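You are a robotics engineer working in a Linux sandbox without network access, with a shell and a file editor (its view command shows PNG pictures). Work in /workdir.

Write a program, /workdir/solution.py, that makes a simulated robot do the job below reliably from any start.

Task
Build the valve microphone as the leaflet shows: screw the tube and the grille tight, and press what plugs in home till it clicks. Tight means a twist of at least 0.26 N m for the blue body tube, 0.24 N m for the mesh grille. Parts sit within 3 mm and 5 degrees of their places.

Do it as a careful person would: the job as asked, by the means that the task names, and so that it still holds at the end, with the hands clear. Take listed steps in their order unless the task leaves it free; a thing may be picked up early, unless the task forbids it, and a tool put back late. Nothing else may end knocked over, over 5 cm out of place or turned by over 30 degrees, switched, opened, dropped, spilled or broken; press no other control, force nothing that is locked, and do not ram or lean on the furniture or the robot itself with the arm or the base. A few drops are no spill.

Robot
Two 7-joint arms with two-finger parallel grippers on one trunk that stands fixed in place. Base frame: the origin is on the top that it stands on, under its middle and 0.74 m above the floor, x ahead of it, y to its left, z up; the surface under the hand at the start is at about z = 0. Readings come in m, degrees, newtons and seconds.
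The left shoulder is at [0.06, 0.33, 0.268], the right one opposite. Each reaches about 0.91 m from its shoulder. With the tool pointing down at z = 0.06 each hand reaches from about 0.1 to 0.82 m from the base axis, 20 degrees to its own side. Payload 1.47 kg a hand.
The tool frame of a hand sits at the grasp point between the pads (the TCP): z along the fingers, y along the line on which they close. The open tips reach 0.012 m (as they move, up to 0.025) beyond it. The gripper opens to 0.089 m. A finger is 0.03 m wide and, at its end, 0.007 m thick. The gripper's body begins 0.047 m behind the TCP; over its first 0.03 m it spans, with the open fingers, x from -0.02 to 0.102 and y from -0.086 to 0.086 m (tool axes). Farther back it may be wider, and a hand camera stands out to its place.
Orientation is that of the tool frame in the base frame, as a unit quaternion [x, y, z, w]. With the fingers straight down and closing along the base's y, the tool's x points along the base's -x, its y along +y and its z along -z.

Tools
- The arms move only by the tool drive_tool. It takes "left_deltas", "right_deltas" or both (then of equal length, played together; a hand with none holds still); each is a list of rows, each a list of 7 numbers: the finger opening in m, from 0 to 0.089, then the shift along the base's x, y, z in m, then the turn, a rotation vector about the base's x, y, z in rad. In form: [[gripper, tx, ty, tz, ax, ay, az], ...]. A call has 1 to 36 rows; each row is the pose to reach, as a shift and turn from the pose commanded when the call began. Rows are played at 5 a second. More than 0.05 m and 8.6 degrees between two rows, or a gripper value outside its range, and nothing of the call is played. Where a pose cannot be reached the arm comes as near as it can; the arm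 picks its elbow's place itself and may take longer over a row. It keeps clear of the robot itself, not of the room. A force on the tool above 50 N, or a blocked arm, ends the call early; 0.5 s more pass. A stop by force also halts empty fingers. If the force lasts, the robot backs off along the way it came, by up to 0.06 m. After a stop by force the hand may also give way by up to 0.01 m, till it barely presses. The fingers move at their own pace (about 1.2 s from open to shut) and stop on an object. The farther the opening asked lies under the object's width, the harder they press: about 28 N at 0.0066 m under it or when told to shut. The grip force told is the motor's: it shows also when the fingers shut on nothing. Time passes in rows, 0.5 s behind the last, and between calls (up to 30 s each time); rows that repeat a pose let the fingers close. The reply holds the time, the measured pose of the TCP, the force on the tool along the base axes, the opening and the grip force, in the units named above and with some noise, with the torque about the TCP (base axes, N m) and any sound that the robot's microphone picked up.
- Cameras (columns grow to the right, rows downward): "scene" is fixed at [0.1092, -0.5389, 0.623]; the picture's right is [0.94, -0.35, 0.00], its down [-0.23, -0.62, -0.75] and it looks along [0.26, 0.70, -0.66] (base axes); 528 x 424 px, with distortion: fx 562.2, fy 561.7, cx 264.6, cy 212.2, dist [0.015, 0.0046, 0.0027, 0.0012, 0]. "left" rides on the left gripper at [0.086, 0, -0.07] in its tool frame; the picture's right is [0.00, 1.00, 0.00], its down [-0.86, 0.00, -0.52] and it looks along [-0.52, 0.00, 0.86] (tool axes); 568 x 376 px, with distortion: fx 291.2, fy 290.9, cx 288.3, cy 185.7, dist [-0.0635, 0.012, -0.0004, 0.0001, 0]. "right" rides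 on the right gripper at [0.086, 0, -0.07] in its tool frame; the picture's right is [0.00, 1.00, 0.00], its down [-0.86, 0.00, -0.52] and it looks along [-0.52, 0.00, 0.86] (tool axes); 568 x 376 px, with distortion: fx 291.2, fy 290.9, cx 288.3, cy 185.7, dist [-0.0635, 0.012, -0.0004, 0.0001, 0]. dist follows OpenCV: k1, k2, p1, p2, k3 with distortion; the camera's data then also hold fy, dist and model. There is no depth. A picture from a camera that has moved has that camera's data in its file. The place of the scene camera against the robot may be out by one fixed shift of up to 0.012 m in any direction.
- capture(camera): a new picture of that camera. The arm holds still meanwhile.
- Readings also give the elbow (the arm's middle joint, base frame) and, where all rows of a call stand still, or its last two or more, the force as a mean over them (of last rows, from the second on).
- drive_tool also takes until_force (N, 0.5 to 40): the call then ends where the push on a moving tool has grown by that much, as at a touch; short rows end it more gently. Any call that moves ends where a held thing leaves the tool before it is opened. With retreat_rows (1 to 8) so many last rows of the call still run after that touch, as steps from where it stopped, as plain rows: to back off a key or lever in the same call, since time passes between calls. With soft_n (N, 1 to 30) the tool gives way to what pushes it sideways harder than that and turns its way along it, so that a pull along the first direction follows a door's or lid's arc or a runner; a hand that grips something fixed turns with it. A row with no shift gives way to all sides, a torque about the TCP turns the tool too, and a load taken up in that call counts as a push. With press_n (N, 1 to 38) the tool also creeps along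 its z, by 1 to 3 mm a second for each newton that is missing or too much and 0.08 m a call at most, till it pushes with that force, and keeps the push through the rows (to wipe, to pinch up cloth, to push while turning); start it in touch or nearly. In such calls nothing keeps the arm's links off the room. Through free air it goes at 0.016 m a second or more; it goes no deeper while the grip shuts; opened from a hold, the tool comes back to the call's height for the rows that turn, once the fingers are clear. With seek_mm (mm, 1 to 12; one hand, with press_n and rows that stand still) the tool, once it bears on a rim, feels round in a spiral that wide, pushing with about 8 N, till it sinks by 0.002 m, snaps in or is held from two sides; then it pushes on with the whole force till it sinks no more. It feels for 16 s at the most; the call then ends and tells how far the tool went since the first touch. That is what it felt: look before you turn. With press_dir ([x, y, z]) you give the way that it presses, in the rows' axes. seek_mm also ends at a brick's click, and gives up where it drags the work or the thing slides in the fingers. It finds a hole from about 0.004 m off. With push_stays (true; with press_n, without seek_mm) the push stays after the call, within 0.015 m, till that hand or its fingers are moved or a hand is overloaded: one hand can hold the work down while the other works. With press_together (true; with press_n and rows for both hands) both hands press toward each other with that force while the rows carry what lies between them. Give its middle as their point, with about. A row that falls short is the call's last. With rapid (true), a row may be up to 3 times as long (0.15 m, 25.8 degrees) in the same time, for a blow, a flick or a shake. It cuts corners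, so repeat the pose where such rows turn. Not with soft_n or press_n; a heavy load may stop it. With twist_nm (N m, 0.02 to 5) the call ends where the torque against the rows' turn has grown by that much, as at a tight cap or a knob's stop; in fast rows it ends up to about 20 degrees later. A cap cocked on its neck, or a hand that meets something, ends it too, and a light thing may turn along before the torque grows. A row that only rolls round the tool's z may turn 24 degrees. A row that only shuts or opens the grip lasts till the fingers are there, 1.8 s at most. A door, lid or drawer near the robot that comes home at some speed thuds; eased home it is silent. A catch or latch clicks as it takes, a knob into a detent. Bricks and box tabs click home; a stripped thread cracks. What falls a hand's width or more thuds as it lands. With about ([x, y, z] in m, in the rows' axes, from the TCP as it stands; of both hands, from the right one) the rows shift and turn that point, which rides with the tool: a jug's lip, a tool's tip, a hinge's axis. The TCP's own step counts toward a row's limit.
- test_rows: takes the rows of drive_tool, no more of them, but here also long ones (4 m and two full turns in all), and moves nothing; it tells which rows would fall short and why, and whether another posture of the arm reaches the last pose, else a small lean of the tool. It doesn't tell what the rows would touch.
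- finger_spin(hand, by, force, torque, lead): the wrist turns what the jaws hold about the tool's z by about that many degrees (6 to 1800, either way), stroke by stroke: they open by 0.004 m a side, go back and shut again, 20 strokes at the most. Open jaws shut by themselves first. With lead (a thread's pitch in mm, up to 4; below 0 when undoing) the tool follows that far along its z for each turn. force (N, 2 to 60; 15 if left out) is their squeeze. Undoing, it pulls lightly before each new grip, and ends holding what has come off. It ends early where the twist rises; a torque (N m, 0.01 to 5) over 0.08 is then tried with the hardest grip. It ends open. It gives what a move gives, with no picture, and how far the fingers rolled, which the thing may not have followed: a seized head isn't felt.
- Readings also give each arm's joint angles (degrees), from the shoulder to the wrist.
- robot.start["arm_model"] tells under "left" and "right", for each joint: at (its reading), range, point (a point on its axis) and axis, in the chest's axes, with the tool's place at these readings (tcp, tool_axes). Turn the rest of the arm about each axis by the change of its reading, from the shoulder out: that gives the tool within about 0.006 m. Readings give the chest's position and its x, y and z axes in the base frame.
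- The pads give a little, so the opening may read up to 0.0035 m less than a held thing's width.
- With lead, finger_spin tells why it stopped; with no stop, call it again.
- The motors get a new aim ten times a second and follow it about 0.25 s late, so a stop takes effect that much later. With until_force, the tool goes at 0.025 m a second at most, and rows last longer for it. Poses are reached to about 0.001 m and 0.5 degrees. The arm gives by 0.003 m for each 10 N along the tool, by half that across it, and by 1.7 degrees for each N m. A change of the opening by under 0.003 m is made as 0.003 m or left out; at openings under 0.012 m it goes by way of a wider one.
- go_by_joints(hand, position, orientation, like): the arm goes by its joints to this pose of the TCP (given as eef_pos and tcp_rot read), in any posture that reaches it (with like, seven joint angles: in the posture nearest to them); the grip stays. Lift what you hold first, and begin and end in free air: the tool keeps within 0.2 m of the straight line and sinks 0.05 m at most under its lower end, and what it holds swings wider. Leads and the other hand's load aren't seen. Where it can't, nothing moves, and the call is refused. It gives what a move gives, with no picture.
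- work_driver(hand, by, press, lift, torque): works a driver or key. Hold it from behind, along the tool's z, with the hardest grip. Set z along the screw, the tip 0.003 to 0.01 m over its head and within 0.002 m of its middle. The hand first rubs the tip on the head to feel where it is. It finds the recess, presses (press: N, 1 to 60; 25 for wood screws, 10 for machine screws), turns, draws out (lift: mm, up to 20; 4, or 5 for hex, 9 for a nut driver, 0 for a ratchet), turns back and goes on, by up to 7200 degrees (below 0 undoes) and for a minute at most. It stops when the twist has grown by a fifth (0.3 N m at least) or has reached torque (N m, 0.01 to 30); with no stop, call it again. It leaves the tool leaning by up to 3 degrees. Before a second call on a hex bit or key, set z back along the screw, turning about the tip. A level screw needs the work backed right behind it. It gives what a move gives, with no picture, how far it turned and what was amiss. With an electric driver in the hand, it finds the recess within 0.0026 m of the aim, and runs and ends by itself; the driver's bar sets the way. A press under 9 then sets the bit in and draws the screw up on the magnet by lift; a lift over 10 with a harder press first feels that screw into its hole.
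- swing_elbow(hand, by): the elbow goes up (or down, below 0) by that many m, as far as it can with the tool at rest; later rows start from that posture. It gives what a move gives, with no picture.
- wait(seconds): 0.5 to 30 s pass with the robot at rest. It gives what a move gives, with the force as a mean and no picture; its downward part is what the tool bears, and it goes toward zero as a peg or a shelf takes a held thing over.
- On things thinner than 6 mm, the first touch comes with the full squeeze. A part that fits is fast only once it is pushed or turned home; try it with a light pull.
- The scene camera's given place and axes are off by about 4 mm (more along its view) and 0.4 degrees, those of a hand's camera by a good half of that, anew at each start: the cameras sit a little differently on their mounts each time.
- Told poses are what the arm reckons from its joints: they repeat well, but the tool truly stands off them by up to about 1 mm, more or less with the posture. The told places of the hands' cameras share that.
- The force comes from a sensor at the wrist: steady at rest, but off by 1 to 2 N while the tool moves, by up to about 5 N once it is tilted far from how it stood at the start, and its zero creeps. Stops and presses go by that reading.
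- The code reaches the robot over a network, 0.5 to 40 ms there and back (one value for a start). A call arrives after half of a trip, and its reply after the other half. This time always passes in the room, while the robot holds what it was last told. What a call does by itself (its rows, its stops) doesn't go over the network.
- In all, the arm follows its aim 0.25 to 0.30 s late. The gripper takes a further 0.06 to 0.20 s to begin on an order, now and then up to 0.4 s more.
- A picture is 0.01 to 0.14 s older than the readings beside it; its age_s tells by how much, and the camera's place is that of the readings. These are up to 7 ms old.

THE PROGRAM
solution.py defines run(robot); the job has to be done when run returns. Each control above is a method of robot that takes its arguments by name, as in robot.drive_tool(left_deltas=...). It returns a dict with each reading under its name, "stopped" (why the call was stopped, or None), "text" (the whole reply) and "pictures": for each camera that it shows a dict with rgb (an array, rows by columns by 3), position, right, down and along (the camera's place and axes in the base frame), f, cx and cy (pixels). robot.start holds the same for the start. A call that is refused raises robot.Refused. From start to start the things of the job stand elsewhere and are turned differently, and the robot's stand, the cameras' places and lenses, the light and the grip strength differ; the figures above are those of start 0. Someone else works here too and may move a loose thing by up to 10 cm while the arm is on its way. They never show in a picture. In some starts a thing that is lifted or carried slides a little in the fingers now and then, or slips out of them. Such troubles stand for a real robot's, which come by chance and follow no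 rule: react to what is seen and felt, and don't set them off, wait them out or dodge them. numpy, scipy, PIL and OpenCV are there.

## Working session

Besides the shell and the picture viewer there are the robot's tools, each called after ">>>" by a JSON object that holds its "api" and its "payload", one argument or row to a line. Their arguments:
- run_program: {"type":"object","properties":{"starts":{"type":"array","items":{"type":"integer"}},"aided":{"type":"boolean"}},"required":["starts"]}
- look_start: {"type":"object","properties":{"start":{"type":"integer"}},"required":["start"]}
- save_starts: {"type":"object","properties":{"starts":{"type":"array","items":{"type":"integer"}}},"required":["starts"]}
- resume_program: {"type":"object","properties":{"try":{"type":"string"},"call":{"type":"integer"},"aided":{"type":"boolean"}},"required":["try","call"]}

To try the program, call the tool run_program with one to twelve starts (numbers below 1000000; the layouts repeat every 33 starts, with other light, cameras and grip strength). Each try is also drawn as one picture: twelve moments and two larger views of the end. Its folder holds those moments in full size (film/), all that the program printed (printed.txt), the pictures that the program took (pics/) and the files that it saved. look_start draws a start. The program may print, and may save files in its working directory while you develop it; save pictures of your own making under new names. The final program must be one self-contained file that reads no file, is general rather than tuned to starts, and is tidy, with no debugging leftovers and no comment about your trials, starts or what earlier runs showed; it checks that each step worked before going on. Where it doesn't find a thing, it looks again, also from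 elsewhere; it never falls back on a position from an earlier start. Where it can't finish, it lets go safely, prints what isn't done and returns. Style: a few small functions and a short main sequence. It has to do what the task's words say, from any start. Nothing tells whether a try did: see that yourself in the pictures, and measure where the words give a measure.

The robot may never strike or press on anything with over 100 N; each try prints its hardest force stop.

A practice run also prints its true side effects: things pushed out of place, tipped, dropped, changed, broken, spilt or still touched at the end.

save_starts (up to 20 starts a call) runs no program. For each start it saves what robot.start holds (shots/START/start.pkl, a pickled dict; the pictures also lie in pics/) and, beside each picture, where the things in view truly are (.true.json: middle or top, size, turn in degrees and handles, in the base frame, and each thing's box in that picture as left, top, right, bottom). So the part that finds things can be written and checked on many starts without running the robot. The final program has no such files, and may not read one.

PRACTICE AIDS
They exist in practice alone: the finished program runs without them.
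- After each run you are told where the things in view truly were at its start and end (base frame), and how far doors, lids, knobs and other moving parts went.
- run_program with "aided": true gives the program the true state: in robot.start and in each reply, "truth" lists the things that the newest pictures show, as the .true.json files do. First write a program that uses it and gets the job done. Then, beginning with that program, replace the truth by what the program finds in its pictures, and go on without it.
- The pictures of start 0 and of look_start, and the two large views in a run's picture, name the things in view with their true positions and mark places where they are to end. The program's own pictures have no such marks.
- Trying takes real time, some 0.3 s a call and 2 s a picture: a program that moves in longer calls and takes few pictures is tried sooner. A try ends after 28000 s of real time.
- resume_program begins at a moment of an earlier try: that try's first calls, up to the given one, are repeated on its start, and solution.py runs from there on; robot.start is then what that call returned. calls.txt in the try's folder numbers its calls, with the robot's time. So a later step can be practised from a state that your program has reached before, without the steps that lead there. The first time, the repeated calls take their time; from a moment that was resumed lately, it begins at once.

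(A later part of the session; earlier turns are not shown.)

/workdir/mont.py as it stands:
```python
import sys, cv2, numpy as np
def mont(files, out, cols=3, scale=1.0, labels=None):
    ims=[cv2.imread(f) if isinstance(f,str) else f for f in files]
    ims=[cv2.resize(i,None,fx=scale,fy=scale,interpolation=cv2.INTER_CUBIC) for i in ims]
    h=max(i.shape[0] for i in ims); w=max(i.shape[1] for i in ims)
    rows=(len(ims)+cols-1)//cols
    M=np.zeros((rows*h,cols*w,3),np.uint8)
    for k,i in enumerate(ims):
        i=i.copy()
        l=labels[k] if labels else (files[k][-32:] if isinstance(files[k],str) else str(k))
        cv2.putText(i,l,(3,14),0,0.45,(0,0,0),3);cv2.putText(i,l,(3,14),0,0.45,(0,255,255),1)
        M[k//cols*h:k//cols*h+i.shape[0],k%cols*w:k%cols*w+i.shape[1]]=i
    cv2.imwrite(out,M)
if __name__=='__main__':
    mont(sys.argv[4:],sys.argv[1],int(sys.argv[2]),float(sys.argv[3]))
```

View /workdir/v/a.png

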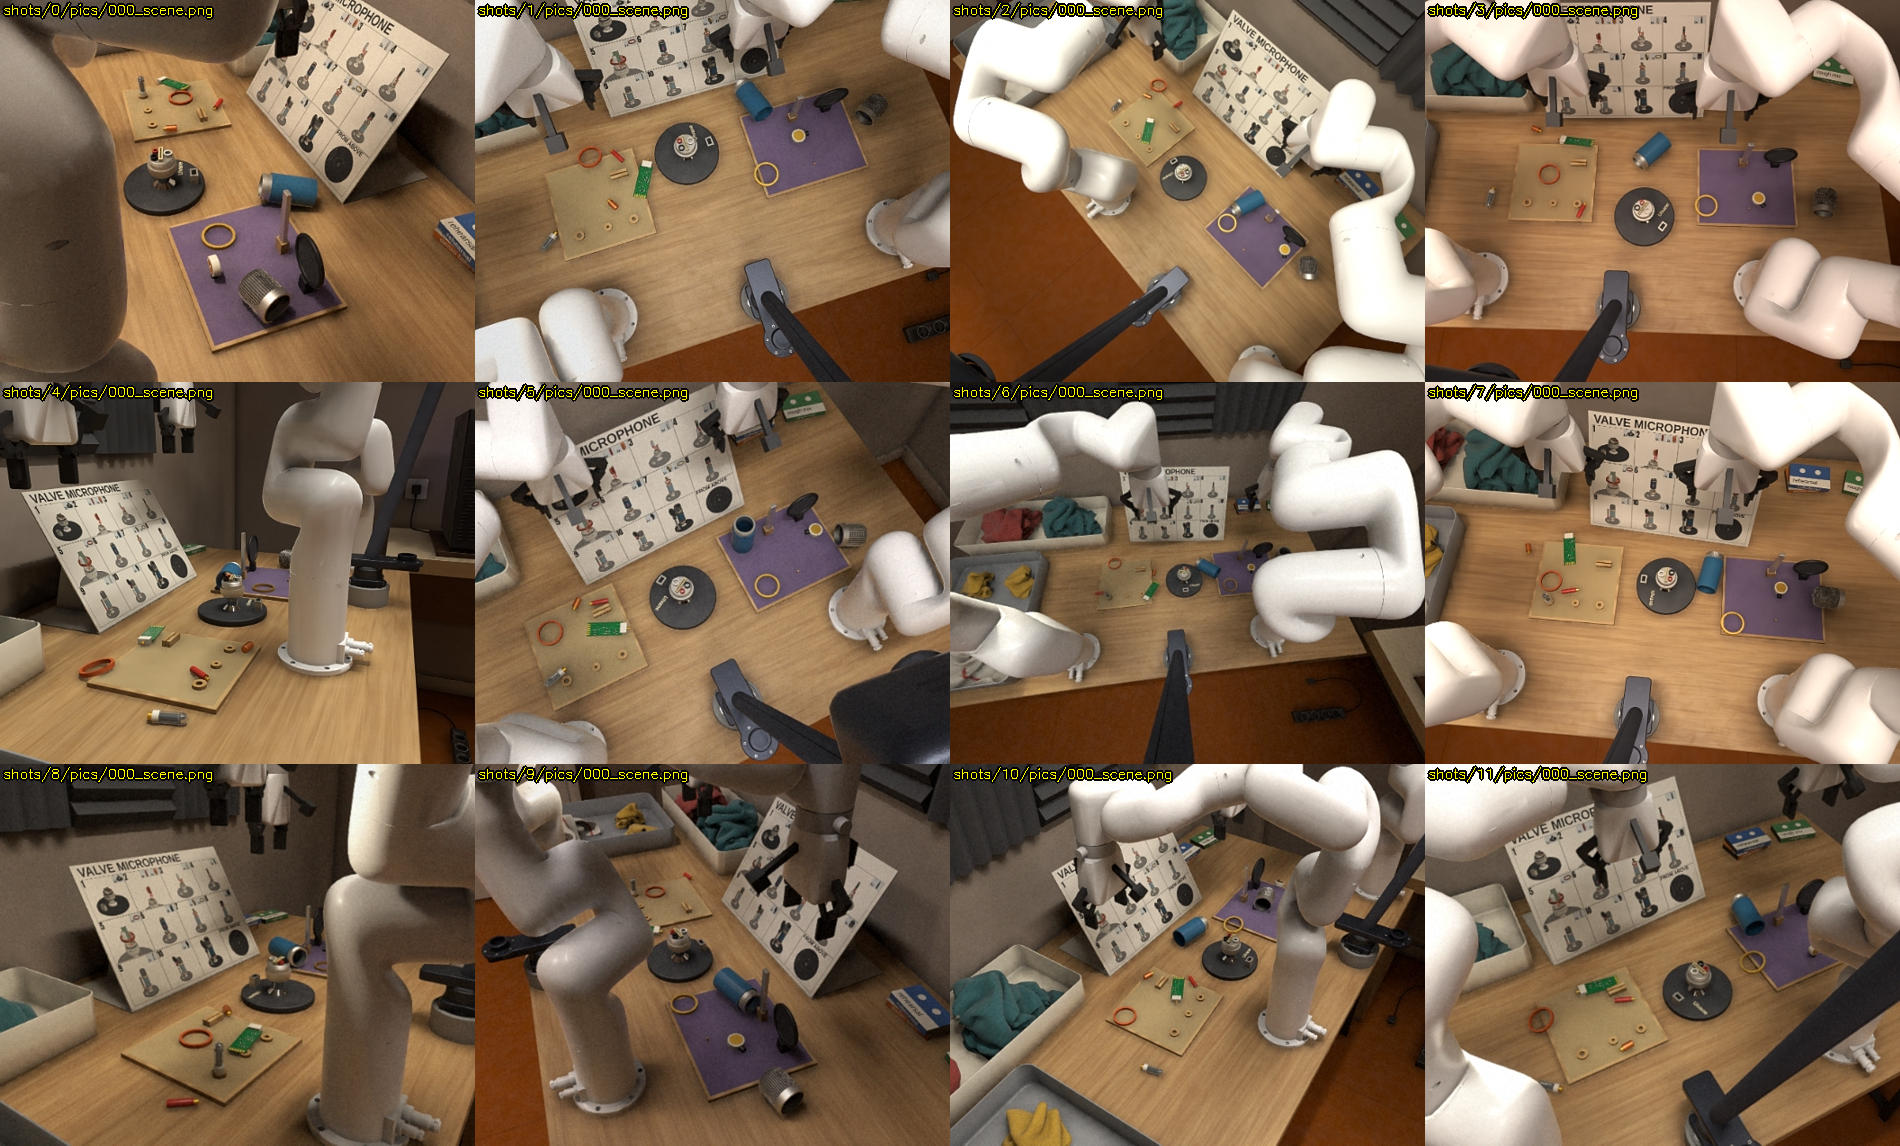

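View /workdir/v/b.png

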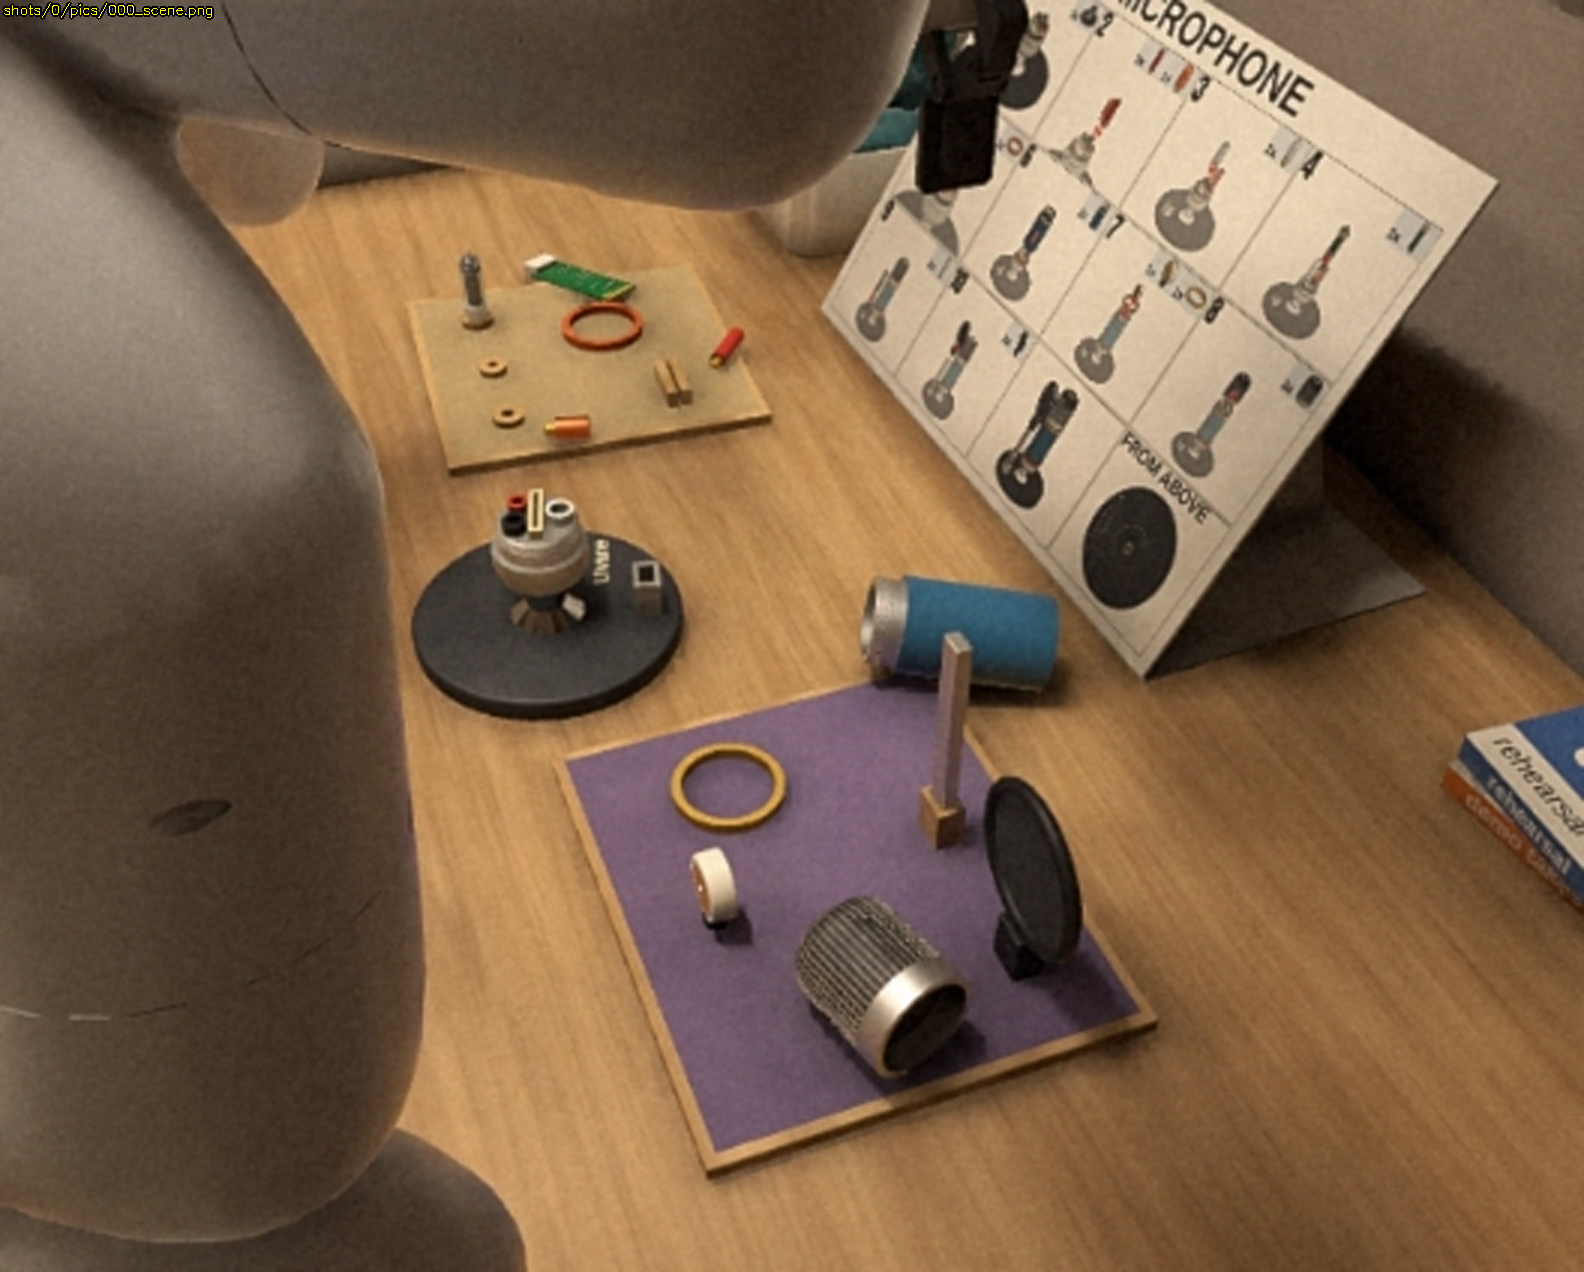

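```bash
cd /workdir; cat > truthlib.py <<'E'
import json,pickle
def truth(s):
    d={}
    for c in ['scene','left','right']:
        for t in json.load(open(f'/workdir/shots/{s}/pics/000_{c}.true.json'))['things']: d[t['name']]=t
    return d
E
python3 - <<'E'
from truthlib import *
names=['microphone base','beige parts board','purple parts board','microphone leaflet','copper transformer','red capacitor','glass valve','circuit board','rubber ring']
def f(t):
    if not t: return '-'.ljust(22)
    c=t['centre']; return ('%d,%d,%d y%d t%d'%(c[0]*1000,c[1]*1000,c[2]*1000,t['yaw'],t['tilt'])).ljust(22)
print(names)
for s in range(35):
    d=truth(s); print(str(s).ljust(2),*[f(d.get(n)) for n in names])
names=['blue body tube','gold capsule','brass ring','mesh grille','metal post','pop screen']
print(names)
alln=set()
for s in range(35):
    d=truth(s); print(str(s).ljust(2),*[f(d.get(n)) for n in names]); alln|=set(d)
print(alln)
E
```

```text
['microphone base', 'beige parts board', 'purple parts board', 'microphone leaflet', 'copper transformer', 'red capacitor', 'glass valve', 'circuit board', 'rubber ring']
0  232,176,42 y75 t0      321,433,11 y-94 t0     310,-55,17 y-90 t0     606,234,133 y-87 t0    288,342,16 y74 t90     413,397,14 y138 t90    265,497,37 y-94 t0     344,532,11 y-149 t96   344,457,13 y27 t0     
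1  364,62,42 y3 t0        310,285,11 y-90 t0     310,-205,17 y-90 t0    598,-3,133 y-91 t0     297,257,16 y121 t90    405,218,14 y-60 t90    258,415,8 y124 t90     336,173,9 y63 t93      421,279,11 y2 t16     
2  270,225,42 y172 t0     310,435,11 y-90 t0     314,-59,17 y-88 t0     597,231,133 y-89 t0    368,523,16 y-155 t90   424,433,12 y-26 t108   270,570,8 y-168 t90    291,425,13 y127 t86    426,534,9 y96 t12     
3  224,-49,42 y-34 t0     310,185,11 y-90 t0     310,-305,17 y-90 t0    596,16,133 y-88 t0     457,247,7 y158 t90     234,107,14 y-113 t90   261,341,8 y-98 t90     424,140,9 y176 t88     328,199,13 y-90 t0    
4  265,183,42 y-80 t0     260,435,11 y-90 t0     260,-55,17 y-90 t0     556,163,133 y-91 t0    171,357,16 y-9 t90     210,470,14 y59 t90     207,576,8 y-167 t90    359,364,13 y-167 t85   377,498,10 y22 t14    
5  263,0,42 y121 t0       260,235,11 y-90 t0     260,-255,17 y-90 t0    495,-20,133 y-86 t0    349,220,16 y44 t90     332,173,14 y166 t90    218,314,17 y-165 t90   265,176,13 y-26 t86    314,293,13 y-123 t0   
6  295,-50,42 y-90 t0     310,185,11 y-90 t0     310,-305,17 y-90 t0    594,-48,133 y-95 t0    346,69,7 y162 t90      271,278,14 y-177 t90   250,245,37 y-90 t0     257,85,13 y-122 t85    403,232,13 y-143 t0   
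7  318,-38,42 y177 t0     310,185,11 y-90 t0     310,-305,17 y-90 t0    556,-40,133 y-94 t0    388,327,7 y-73 t90     281,197,14 y-167 t90   250,245,37 y-90 t0     399,220,10 y101 t90    303,251,13 y-174 t0   
8  330,60,42 y90 t0       316,293,11 y-92 t0     331,-206,17 y-84 t0    606,62,133 y-93 t0     361,192,16 y47 t90     264,429,6 y130 t90     258,355,37 y-92 t0     277,252,16 y11 t91     349,297,13 y113 t0    
9  279,-60,42 y97 t0      310,185,11 y-90 t0     310,-305,17 y-90 t0    573,-66,133 y-86 t0    -                      424,292,6 y106 t90     250,245,37 y-90 t0     230,78,10 y64 t94      306,235,13 y71 t0     
10 279,203,42 y-89 t0     327,435,11 y-87 t0     310,-55,17 y-90 t0     596,209,133 y-93 t0    422,374,16 y160 t90    317,331,14 y-123 t90   248,599,8 y103 t90     332,376,13 y-150 t86   391,514,13 y17 t0     
11 285,-130,42 y-166 t0   310,85,11 y-90 t0      310,-405,17 y-90 t0    610,-78,133 y-84 t0    225,63,16 y6 t90       329,20,14 y-21 t90     219,223,8 y-42 t90     389,58,13 y175 t86     362,192,12 y79 t19    
12 273,142,42 y-1 t0      310,385,11 y-90 t0     310,-105,17 y-90 t0    623,105,133 y-89 t0    409,463,16 y173 t90    435,500,5 y69 t90      253,486,17 y-6 t90     424,244,4 y-75 t86     376,396,13 y-25 t0    
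13 206,-40,42 y-5 t0      310,185,11 y-90 t0     314,-305,17 y-91 t0    595,-24,133 y-96 t0    285,177,16 y92 t90     293,109,14 y47 t90     250,245,37 y-90 t0     333,146,13 y8 t86      409,300,9 y91 t11     
14 250,-37,42 y-24 t0     310,185,11 y-90 t0     310,-305,17 y-90 t0    616,-111,133 y-90 t0   256,152,16 y143 t90    295,261,15 y-176 t90   257,272,17 y16 t90     396,131,13 y-24 t86    414,70,9 y-178 t11    
15 239,-35,42 y68 t0      310,185,11 y-90 t0     310,-305,17 y-90 t0    620,-26,133 y-89 t0    327,157,16 y158 t90    372,66,5 y-120 t90     -                      418,140,11 y-128 t79   396,229,13 y-179 t0   
16 365,-37,42 y-17 t0     317,190,11 y-88 t0     310,-305,17 y-90 t0    613,-50,133 y-91 t0    301,171,16 y-29 t90    300,205,14 y-34 t90    263,274,17 y-128 t90   428,137,10 y66 t95     417,246,13 y129 t0    
17 292,-52,42 y-88 t0     310,185,11 y-90 t0     310,-305,17 y-90 t0    596,-41,133 y-90 t0    311,164,16 y-92 t90    415,32,6 y130 t90      266,341,8 y178 t90     306,255,13 y49 t86     213,87,10 y-75 t14    
18 359,-158,42 y-23 t0    310,85,11 y-90 t0      310,-405,17 y-90 t0    613,-128,133 y-90 t0   331,48,16 y90 t90      186,31,5 y136 t90      263,209,8 y161 t90     230,28,16 y-33 t91     408,-8,10 y81 t15     
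19 245,218,42 y-95 t0     327,430,11 y-86 t0     310,-55,17 y-90 t0     594,212,133 y-79 t0    290,541,12 y99 t116    -                      245,592,8 y156 t90     369,515,13 y81 t86     384,459,13 y24 t0     
20 212,221,42 y175 t0     260,435,11 y-90 t0     260,-55,17 y-90 t0     556,210,133 y-86 t0    308,422,16 y83 t90     316,341,14 y104 t90    215,581,8 y-156 t90    376,494,9 y147 t93     305,510,13 y83 t0     
21 275,-139,42 y-93 t0    310,85,11 y-90 t0      310,-405,17 y-90 t0    594,-72,133 y-87 t0    365,179,16 y-46 t90    335,25,14 y-33 t90     248,208,8 y110 t90     424,113,8 y174 t91     398,29,13 y-156 t0    
22 256,-55,42 y-136 t0    310,185,11 y-90 t0     310,-305,17 y-90 t0    626,-109,133 y-93 t0   321,83,16 y101 t90     284,151,14 y91 t90     267,327,8 y62 t90      365,195,18 y-2 t81     350,248,13 y56 t0     
23 204,-111,42 y-171 t0   -                      260,-355,17 y-90 t0    541,-106,133 y-79 t0   357,-10,7 y-37 t90     413,168,6 y-120 t90    200,195,37 y-90 t0     237,68,13 y-4 t86      293,149,13 y-117 t0   
24 251,-39,42 y18 t0      310,185,11 y-90 t0     310,-305,17 y-90 t0    614,-28,133 y-90 t0    212,87,16 y-16 t90     298,201,14 y54 t90     253,306,8 y83 t90      372,301,9 y138 t94     404,197,13 y-109 t0   
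25 269,-65,42 y-83 t0     310,185,11 y-90 t0     310,-305,17 y-90 t0    576,-100,133 y-96 t0   295,237,16 y-129 t90   373,226,14 y-103 t90   281,363,8 y73 t90      362,286,11 y-155 t96   359,75,11 y71 t17     
26 342,49,42 y-17 t0      310,285,11 y-90 t0     335,-204,17 y-94 t0    593,100,133 y-90 t0    267,195,16 y51 t90     417,141,6 y130 t90     262,435,8 y-151 t90    407,235,13 y-38 t85    353,312,13 y-180 t0   
27 231,-38,42 y7 t0       317,184,11 y-86 t0     310,-305,17 y-90 t0    607,-97,133 y-87 t0    413,172,16 y-166 t90   246,87,14 y-177 t90    228,331,8 y-166 t90    427,85,10 y-66 t89     389,256,13 y20 t0     
28 238,-58,42 y-31 t0     310,185,11 y-90 t0     310,-305,17 y-90 t0    606,-32,133 y-90 t0    381,89,16 y-152 t90    184,126,5 y30 t90      262,335,8 y19 t90      414,262,12 y-46 t83    334,181,13 y164 t0    
29 201,-73,42 y3 t0       -                      260,-355,17 y-90 t0    573,-30,133 y-89 t0    160,56,16 y53 t90      334,21,12 y-64 t109    200,195,37 y-90 t0     379,278,4 y-135 t86    251,164,13 y-87 t0    
30 218,199,42 y-150 t0    310,435,11 y-90 t0     310,-55,17 y-90 t0     627,188,133 y-92 t0    286,361,16 y144 t90    285,329,14 y-140 t90   -                      404,485,12 y-60 t84    331,446,13 y-152 t0   
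31 204,2,42 y111 t0       267,234,11 y-89 t0     260,-255,17 y-90 t0    536,-63,133 y-93 t0    215,134,16 y-38 t90    364,214,14 y18 t90     202,371,8 y113 t90     246,299,13 y-35 t86    369,155,13 y-134 t0   
32 208,212,42 y-173 t0    260,435,11 y-90 t0     260,-55,17 y-90 t0     527,208,133 y-95 t0    269,429,16 y127 t90    272,549,5 y85 t90      -                      351,395,13 y-34 t86    367,524,10 y-24 t14   
33 232,176,42 y75 t0      321,433,11 y-94 t0     310,-55,17 y-90 t0     606,234,133 y-87 t0    288,342,16 y74 t90     414,397,14 y138 t90    266,497,37 y-94 t0     344,532,11 y-149 t96   344,457,13 y27 t0     
34 364,62,42 y3 t0        310,285,11 y-90 t0     310,-205,17 y-90 t0    598,-3,133 y-91 t0     297,257,16 y121 t90    405,218,14 y-60 t90    -                      336,173,9 y63 t93      421,279,11 y2 t16     
['blue body tube', 'gold capsule', 'brass ring', 'mesh grille', 'metal post', 'pop screen']
0  427,61,33 y-21 t81     250,-60,30 y-90 t0     282,14,13 y2 t0        297,-133,36 y119 t90   370,-47,72 y-90 t0     370,-130,62 y-90 t0   
1  437,-121,31 y-74 t100  323,-201,15 y-178 t90  259,-96,13 y-95 t0     332,-382,27 y-60 t90   370,-197,72 y-90 t0    370,-280,62 y-90 t0   
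2  354,27,35 y-104 t90    342,-149,15 y135 t90   272,26,13 y146 t0      358,-227,27 y47 t90    374,-49,72 y-88 t0     377,-132,62 y-88 t0   
3  393,-61,26 y-130 t90   272,-336,15 y123 t90   254,-203,13 y-90 t0    271,-496,27 y-102 t90  370,-297,72 y-90 t0    370,-380,62 y-90 t0   
4  332,22,35 y66 t90      -                      242,24,13 y-149 t0     234,-230,27 y-26 t90   320,-47,72 y-90 t0     320,-130,62 y-90 t0   
5  320,-180,57 y-90 t0    273,-345,15 y-15 t90   200,-180,13 y-90 t0    220,-412,30 y-107 t100 320,-247,72 y-90 t0    320,-330,62 y-90 t0   
6  329,-150,29 y138 t98   313,-332,15 y78 t90    250,-230,13 y-90 t0    348,-468,33 y-121 t180 370,-297,72 y-90 t0    370,-380,62 y-91 t0   
7  356,-147,26 y79 t90    328,-322,15 y81 t90    233,-206,13 y-114 t0   312,-429,35 y-174 t88  370,-297,72 y-90 t0    370,-380,62 y-90 t0   
8  404,-116,35 y-114 t89  347,-242,15 y-57 t90   309,-129,13 y-151 t0   330,-327,35 y-158 t88  390,-192,72 y-84 t0    399,-275,62 y-84 t0   
9  345,-232,35 y71 t90    297,-342,15 y-168 t90  239,-206,13 y-90 t0    318,-463,27 y102 t90   370,-297,72 y-90 t0    370,-380,62 y-90 t0   
10 420,175,26 y-7 t90     319,-189,12 y-152 t72  340,73,12 y17 t18      307,-61,36 y-74 t90    370,-47,72 y-90 t0     370,-130,62 y-90 t0   
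11 410,-333,35 y-99 t90   250,-410,30 y-90 t0    294,-277,12 y24 t18    301,-565,27 y117 t90   370,-397,72 y-90 t0    370,-480,62 y-90 t0   
12 418,159,26 y108 t90    324,-247,11 y174 t76   250,-30,13 y-90 t0     283,-114,36 y-64 t90   370,-97,72 y-90 t0     370,-180,62 y-90 t0   
13 324,-105,26 y-17 t90   300,-479,6 y75 t90     250,-176,12 y-69 t18   314,-388,36 y77 t90    374,-298,72 y-91 t0    373,-381,62 y-91 t0   
14 395,-241,35 y-90 t90   301,-328,15 y-87 t90   250,-230,13 y-90 t0    298,-497,33 y-112 t180 370,-297,72 y-90 t0    370,-380,62 y-90 t0   
15 366,-207,35 y-6 t90    247,-419,15 y-102 t90  256,-210,13 y-74 t0    317,-321,36 y85 t90    370,-297,72 y-90 t0    370,-380,62 y-90 t0   
16 379,-189,35 y-136 t90  268,-474,6 y102 t90    282,-192,13 y-163 t0   317,-386,36 y-98 t90   370,-297,72 y-90 t0    370,-380,62 y-90 t0   
17 420,-48,26 y65 t90     307,-385,15 y23 t90    332,-177,12 y82 t18    250,-385,42 y-90 t0    370,-297,72 y-90 t0    370,-380,62 y-90 t0   
18 431,-309,31 y-47 t101  250,-410,30 y-90 t0    325,-333,13 y30 t0     331,-460,35 y10 t90    370,-397,72 y-90 t0    370,-480,62 y-90 t0   
19 333,65,35 y64 t90      320,-164,15 y-161 t90  233,80,10 y-154 t14    284,-78,36 y-91 t90    370,-47,72 y-90 t0     370,-130,62 y-90 t0   
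20 203,64,35 y15 t90      282,-128,15 y168 t90   362,115,4 y11 t0       -                      320,-47,72 y-90 t0     320,-130,62 y-90 t0   
21 343,-304,35 y111 t90   305,-569,6 y-119 t90   422,-169,4 y61 t0      301,-418,36 y110 t90   370,-397,72 y-90 t0    370,-480,62 y-90 t0   
22 501,-250,25 y173 t90   305,-368,15 y158 t90   250,-230,13 y-90 t0    290,-479,27 y-165 t90  370,-297,72 y-90 t0    370,-380,62 y-90 t0   
23 348,-241,35 y76 t90    223,-381,15 y56 t90    247,-289,13 y-15 t0    -                      320,-347,72 y-90 t0    320,-430,62 y-90 t0   
24 366,-200,35 y-1 t90    342,-471,6 y14 t90     412,-36,4 y-36 t0      260,-538,26 y-7 t90    370,-297,72 y-90 t0    370,-380,62 y-90 t0   
25 375,-188,35 y-33 t90   318,-478,6 y-42 t90    267,-233,13 y-24 t0    314,-367,36 y-97 t90   370,-297,72 y-90 t0    370,-380,62 y-90 t0   
26 422,-104,35 y-125 t90  340,-246,15 y111 t90   299,-100,13 y34 t0     323,-317,36 y132 t90   395,-201,72 y-94 t0    389,-284,62 y-94 t0   
27 430,-39,26 y-95 t90    320,-340,15 y-136 t90  267,-188,13 y-93 t0    288,-459,30 y-126 t101 370,-297,72 y-90 t0    370,-380,62 y-90 t0   
28 421,-87,26 y115 t90    330,-473,6 y-128 t90   378,-221,13 y39 t0     299,-360,36 y124 t90   370,-297,72 y-90 t0    370,-380,62 y-90 t0   
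29 369,-76,26 y-159 t90   280,-463,15 y160 t90   272,-221,10 y17 t14    218,-399,36 y-82 t90   320,-347,72 y-90 t0    320,-430,62 y-90 t0   
30 411,37,35 y-133 t90    324,-225,6 y-128 t90   250,20,13 y-90 t0      288,-127,36 y143 t90   370,-47,72 y-90 t0     370,-130,62 y-90 t0   
31 371,-80,26 y-2 t90     201,-391,12 y5 t108    229,-153,13 y-121 t0   292,-418,27 y20 t90    320,-247,72 y-90 t0    320,-330,62 y-90 t0   
32 335,57,35 y162 t90     227,-76,15 y-170 t90   200,20,13 y-90 t0      200,-135,42 y-90 t0    320,-47,72 y-90 t0     320,-130,62 y-90 t0   
33 427,60,33 y-21 t81     -                      282,14,13 y2 t0        -                      370,-47,72 y-90 t0     370,-130,62 y-90 t0   
34 437,-120,31 y-74 t100  323,-201,15 y-178 t90  259,-96,13 y-95 t0     333,-382,27 y-60 t90   370,-197,72 y-90 t0    370,-280,62 y-90 t0   
{'purple parts board', 'red capacitor', 'blue body tube', 'metal post', 'circuit board', 'teal t-shirt', 'beige parts board', 'rubber ring', 'mesh grille', 'microphone leaflet', 'brass ring', 'copper transformer', 'yellow sock', 'gold capsule', 'pop screen', 'microphone base', 'glass valve', 'cassette case'}
```

```bash
cd /workdir; cat > solution.py <<'E'
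import numpy as np, cv2, pickle
from scipy.spatial.transform import Rotation as Rot
CAM_P=np.array([0.086,0,-0.07]); a=np.radians(31.1)
CAM_R=np.array([[0,-np.cos(a),-np.sin(a)],[1,0,0],[0,-np.sin(a),np.cos(a)]])
def cam_pose(target, along, dist, down_hint):
    along=np.array(along,float); along/=np.linalg.norm(along)
    d=np.array(down_hint,float); d-=along*(d@along); d/=np.linalg.norm(d)
    Rc=np.c_[np.cross(d,along),d,along]
    R=Rc@CAM_R.T
    return np.array(target)-along*dist-R@CAM_P, R
def run(robot):
    def go(hand,p,R):
        try:
            r=robot.go_by_joints(hand=hand,position=[float(x) for x in p],orientation=[float(x) for x in Rot.from_matrix(R).as_quat()])
            print(r['text']); return r
        except robot.Refused as e:
            print('refused',e)
    print([x for x in dir(robot) if not x.startswith('_')])
    r=robot.drive_tool(left_deltas=[[0.089,0,0,0.0,0,0,0]])
    print(r['text'], list(r.keys()), list(r['pictures'].keys()))
    yaw=np.radians(3); Rz=Rot.from_euler('z',yaw).as_matrix()
    n=Rz@np.array([0.82,0,-0.57]); up=Rz@np.array([0.57,0,0.82]); side=Rz@np.array([0,1,0])
    c=np.array([0.603,0.234,0.133])
    for hand,ss in (('right',(-0.15,-0.05)),('left',(0.15,0.05))):
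        for s in ss:
            for u in ((0.085,-0.01,-0.09) if abs(s)>0.1 else (-0.09,-0.01,0.085)):
                p,R=cam_pose(c+side*s+up*(u+0.02),n,0.155,up)
                if go(hand,p,R):
                    r=robot.capture(camera=hand); print(r['text'])
        go(hand,[0.3,-0.25 if hand=='right' else 0.55,0.3],np.diag([-1.,1,-1]))
E
```

```text
(no output)
```

>>> {"api": "run_program", "payload": {
  "starts": [0],
  "aided": true
}}

```text
start 0: the program ran to its end; ended at 20 s after 26 calls; force stops 0; side effects: none; picture: runs/003_start0/film.png
truly, at the start (base frame, m): microphone base middle [0.232, 0.176, 0.042], turned 75.0 degrees; rubber ring middle [0.344, 0.457, 0.013], turned 27.0 degrees; brass ring middle [0.282, 0.014, 0.013], turned 2.0 degrees; copper transformer middle [0.288, 0.342, 0.016], turned 74.0 degrees; red capacitor middle [0.413, 0.397, 0.014], turned 138.0 degrees; glass valve middle [0.265, 0.497, 0.037], turned -94.0 degrees; circuit board middle [0.344, 0.532, 0.011], turned -149.0 degrees; blue body tube middle [0.427, 0.061, 0.033], turned -21.0 degrees; gold capsule middle [0.25, -0.06, 0.03], turned -90.0 degrees; mesh grille middle [0.297, -0.133, 0.036], turned 119.0 degrees; metal post middle [0.37, -0.047, 0.072], turned -90.0 degrees; pop screen middle [0.37, -0.13, 0.062], turned -90.0 degrees; purple parts board middle [0.31, -0.055, 0.017], turned -90.0 degrees; microphone leaflet middle [0.606, 0.234, 0.133], turned -87.0 degrees; beige parts board middle [0.321, 0.433, 0.011], turned -94.0 degrees; teal t-shirt middle [0.614, 0.683, 0.048], its own corners (two of the hem, then the upper outer ends) [[0.52, 0.674, 0.008], [0.624, 0.702, 0.006], [0.533, 0.554, 0.016], [0.545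, 0.742, 0.005]], the middle of its top edge [0.724, 0.65, 0.009], 12% lying open
truly, at the end (base frame, m): microphone base middle [0.232, 0.176, 0.042], turned 75.0 degrees; brass ring middle [0.282, 0.014, 0.013], turned 2.0 degrees; blue body tube middle [0.427, 0.061, 0.033], turned -21.0 degrees; gold capsule middle [0.25, -0.06, 0.03], turned -90.0 degrees; mesh grille middle [0.297, -0.133, 0.036], turned 119.0 degrees; metal post middle [0.37, -0.047, 0.072], turned -90.0 degrees; pop screen middle [0.37, -0.13, 0.062], turned -90.0 degrees; beige parts board middle [0.321, 0.433, 0.011], turned -94.0 degrees; purple parts board middle [0.31, -0.055, 0.017], turned -90.0 degrees
3, -0.2499, 0.3001]
right_tcp_rot: [0.001, 1.0, 0.001, -0.001]
right_force: [0.3, 0.2, -0.1]
right_torque: [-0.04, 0.05, 0.0]
right_opening: 0.0887
right_finger_force: 0.0
right_joint angles: [44.5, -48.4, -17.4, 141.9, -12.9, 85.2, -146.1]
right_elbow: [-0.0611, -0.471, 0.5001]
chest position: [0.0001, -0.0001, 0.268]
chest axes: [[1.0, 0.0, 0.0], [0.0, 1.0, 0.0], [0.0, 0.0, 1.0]]
taken
time: 16.7
left_eef_pos: [0.5858, 0.2832, 0.201]
left_tcp_rot: [-0.025, 0.977, 0.006, 0.21]
left_force: [-0.4, -0.3, 0.0]
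left_torque: [0.05, -0.05, 0.01]
left_opening: 0.0887
left_finger_force: 0.1
left_joint angles: [-91.0, -61.8, 79.8, 125.2, 76.1, 61.9, 141.6]
left_elbow: [0.1161, 0.0771, 0.4139]
right_eef_pos: [0.3001, -0.2499, 0.3]
right_tcp_rot: [0.001, 1.0, 0.001, 0.0]
right_force: [0.3, 0.2, -0.2]
right_torque: [-0.03, 0.05, 0.01]
right_opening: 0.0887
right_finger_force: 0.1
right_joint angles: [44.5, -48.4, -17.5, 141.9, -12.9, 85.2, -146.1]
right_elbow: [-0.0611, -0.471, 0.5001]
chest position: [0.0001, -0.0001, 0.268]
chest axes: [[1.0, 0.0, 0.0], [0.0, 1.0, 0.0], [0.0, 0.0, 1.0]]
taken
time: 17.8
left_eef_pos: [0.6402, 0.2863, 0.279]
left_tcp_rot: [-0.026, 0.978, 0.004, 0.207]
left_force: [-0.2, -0.6, 0.1]
left_torque: [0.08, -0.02, 0.02]
left_opening: 0.0887
left_finger_force: 0.0
left_joint angles: [-101.9, -55.9, 79.2, 107.4, 66.9, 68.3, 148.3]
left_elbow: [0.1591, 0.109, 0.4411]
right_eef_pos: [0.3, -0.25, 0.3]
right_tcp_rot: [0.001, 1.0, 0.001, 0.0]
right_force: [0.3, 0.3, 0.0]
right_torque: [-0.05, 0.06, 0.0]
right_opening: 0.0887
right_finger_force: 0.0
right_joint angles: [44.5, -48.4, -17.4, 141.9, -12.9, 85.2, -146.1]
right_elbow: [-0.0609, -0.472, 0.5001]
chest position: [0.0001, -0.0001, 0.268]
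chest axes: [[1.0, 0.0, 0.0], [0.0, 1.0, 0.0], [0.0, 0.0, 1.0]]
taken
time: 19.5
left_eef_pos: [0.3, 0.5498, 0.2998]
left_tcp_rot: [-0.002, 1.0, 0.001, 0.0]
left_force: [0.2, 0.2, 0.2]
left_torque: [-0.03, 0.02, 0.0]
left_opening: 0.0887
left_finger_force: 0.2
left_joint angles: [-95.6, -41.7, 38.6, 131.8, 24.7, 83.6, 112.6]
left_elbow: [0.108, 0.1701, 0.5139]
right_eef_pos: [0.3, -0.2496, 0.3]
right_tcp_rot: [0.0, 1.0, 0.0, -0.001]
right_force: [0.2, 0.2, -0.2]
right_torque: [-0.03, 0.03, 0.0]
right_opening: 0.0887
right_finger_force: 0.0
right_joint angles: [44.5, -48.3, -17.4, 141.9, -12.9, 85.2, -146.1]
right_elbow: [-0.0611, -0.4711, 0.5001]
chest position: [0.0001, -0.0001, 0.268]
chest axes: [[1.0, 0.0002, 0.0], [-0.0002, 1.0, 0.0], [0.0, 0.0, 1.0]]
```

```bash
cd /workdir; ls runs/003_start0 runs/003_start0/pics; head -c 2500 runs/003_start0/printed.txt; cat runs/003_start0/calls.txt | head -8
```

```text
runs/003_start0:
calls.txt
film
film.png
pics
printed.txt
solution.py

runs/003_start0/pics:
000_left.json
000_left.png
000_right.json
000_right.png
000_scene.json
000_scene.png
003_right.json
003_right.png
005_right.json
005_right.png
007_right.json
007_right.png
010_right.json
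010_right.png
012_right.json
012_right.png
017_left.json
017_left.png
019_left.json
019_left.png
021_left.json
021_left.png
023_left.json
023_left.png
025_left.json
025_left.png
028_left.json
028_left.png
['Refused', 'start']
time: 1.3
left_eef_pos: [0.3591, 0.5396, 0.3606]
left_tcp_rot: [0.0, 1.0, 0.0, 0.0]
left_force: [-0.1, -0.1, 0.0]
left_mean force: [0.01, 0.08, 0.01]
left_torque: [0.02, -0.02, 0.0]
left_opening: 0.0887
left_finger_force: 0.1
left_joint angles: [-54.5, -22.5, 15.3, 116.4, 5.8, 85.4, 139.2]
left_elbow: [0.033, 0.2688, 0.5582]
right_eef_pos: [0.3853, 0.0698, 0.3273]
right_tcp_rot: [0.0, 1.0, 0.0, 0.0]
right_force: [0.1, -0.1, 0.0]
right_mean force: [0.0, -0.02, 0.03]
right_torque: [0.01, 0.01, 0.0]
right_opening: 0.0887
right_finger_force: 0.1
right_joint angles: [46.6, 7.2, 4.6, 91.9, -0.6, 80.8, -128.7]
right_elbow: [0.118, -0.2628, 0.5519]
left joints allow a turn about the tool's z of: [360.0, -40.0]
chest position: [0.0001, -0.0001, 0.268]
chest axes: [[1.0, 0.0, 0.0], [0.0, 1.0, 0.0], [0.0, 0.0, 1.0]] ['stopped', 'text', 'time', 'left_eef_pos', 'left_tcp_rot', 'left_force', 'left_mean force', 'left_torque', 'left_opening', 'left_finger_force', 'left_joint angles', 'left_elbow', 'right_eef_pos', 'right_tcp_rot', 'right_force', 'right_mean force', 'right_torque', 'right_opening', 'right_finger_force', 'right_joint angles', 'right_elbow', "left joints allow a turn about the tool's z of", 'chest position', 'chest axes', 'truth', 'pictures'] []
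time: 2.6
left_eef_pos: [0.3593, 0.5396, 0.3606]
left_tcp_rot: [0.0, 1.0, 0.0, 0.0]
left_force: [-0.1, 0.2, 0.0]
left_torque: [-0.03, -0.02, 0.0]
left_opening: 0.0887
left_finger_force: 0.0
left_joint angles: [-54.5, -22.5, 15.3, 116.4, 5.8, 85.4, 139.2]
left_elbow: [0.033, 0.2688, 0.5582]
right_eef_pos: [0.6502, 0.0865, 0.2777]
right_tcp_rot: [-0.026, 0.978, 0.006, 0.207]
right_force: [-0.1, 0.1, 0.2]
right_torque: [0.02, 0.0, 0.02]
right_opening: 0.0887
right_finger_force: 0.0
right_joint angles: [34.8, 36.8, 6.8, 64.5, -20.8, 60.7, -136.0]
right_elbow: [0.2349, -0.2009, 0.471]
chest position: [0.0002, -0.0001, 0.268]
chest axes: [[1.0, 0.0, 0.0], [0.0, 1.0, 0.0], [0.0, 0.0, 1.0]]
taken
time: 3.9
left_eef_pos: [0.3591, 0.5396, 0.3605]
left_tcp_rot: [0.0, 1.0, 0.0, 0.0]
left_force: [0.2, 0.1, 0.1]
left_torque: [-0.01, 0.02, 0.0]
left_opening: 0.0887
left_finger_force: 0.0
left_joint angles: [-54.5, -22.5, 15.3, 116.4, 5.8, 85.4, 139.2]
left_elbow: [0.033, 0.2688, 0.5582]
right_eef_pos: [0.5963, 0.0834, 0.201]
right_tcp_rot: [-0.025, 0.977, 0.006, 0.21]
right_force: [0.2, -0.1, 0.4]
right_torque: [0.04, 0.05, 0.04]
right_opening: 0.0887
right_finger_force: 0.2
right_joint angles: [36.3, 28.9, 6.21 1.3 s drive_tool
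2 2.6 s go_by_joints
3 2.6 s capture
4 3.9 s go_by_joints
5 3.9 s capture
6 4.9 s go_by_joints
7 4.9 s capture
8 6.1 s go_by_joints
```

```bash
cd /workdir; grep -i refused runs/003_start0/printed.txt; python3 - <<'E'
import cv2,glob
from mont import mont
fs=sorted(glob.glob('runs/003_start0/pics/0*_*t.png'))[2:]
ims=[cv2.rotate(cv2.imread(f),cv2.ROTATE_180) for f in fs]
mont(ims,'v/a.png',3,1.15,[f[-13:] for f in fs])
E
```

```text
['Refused', 'start']
refused it found no way there; nothing moved
```

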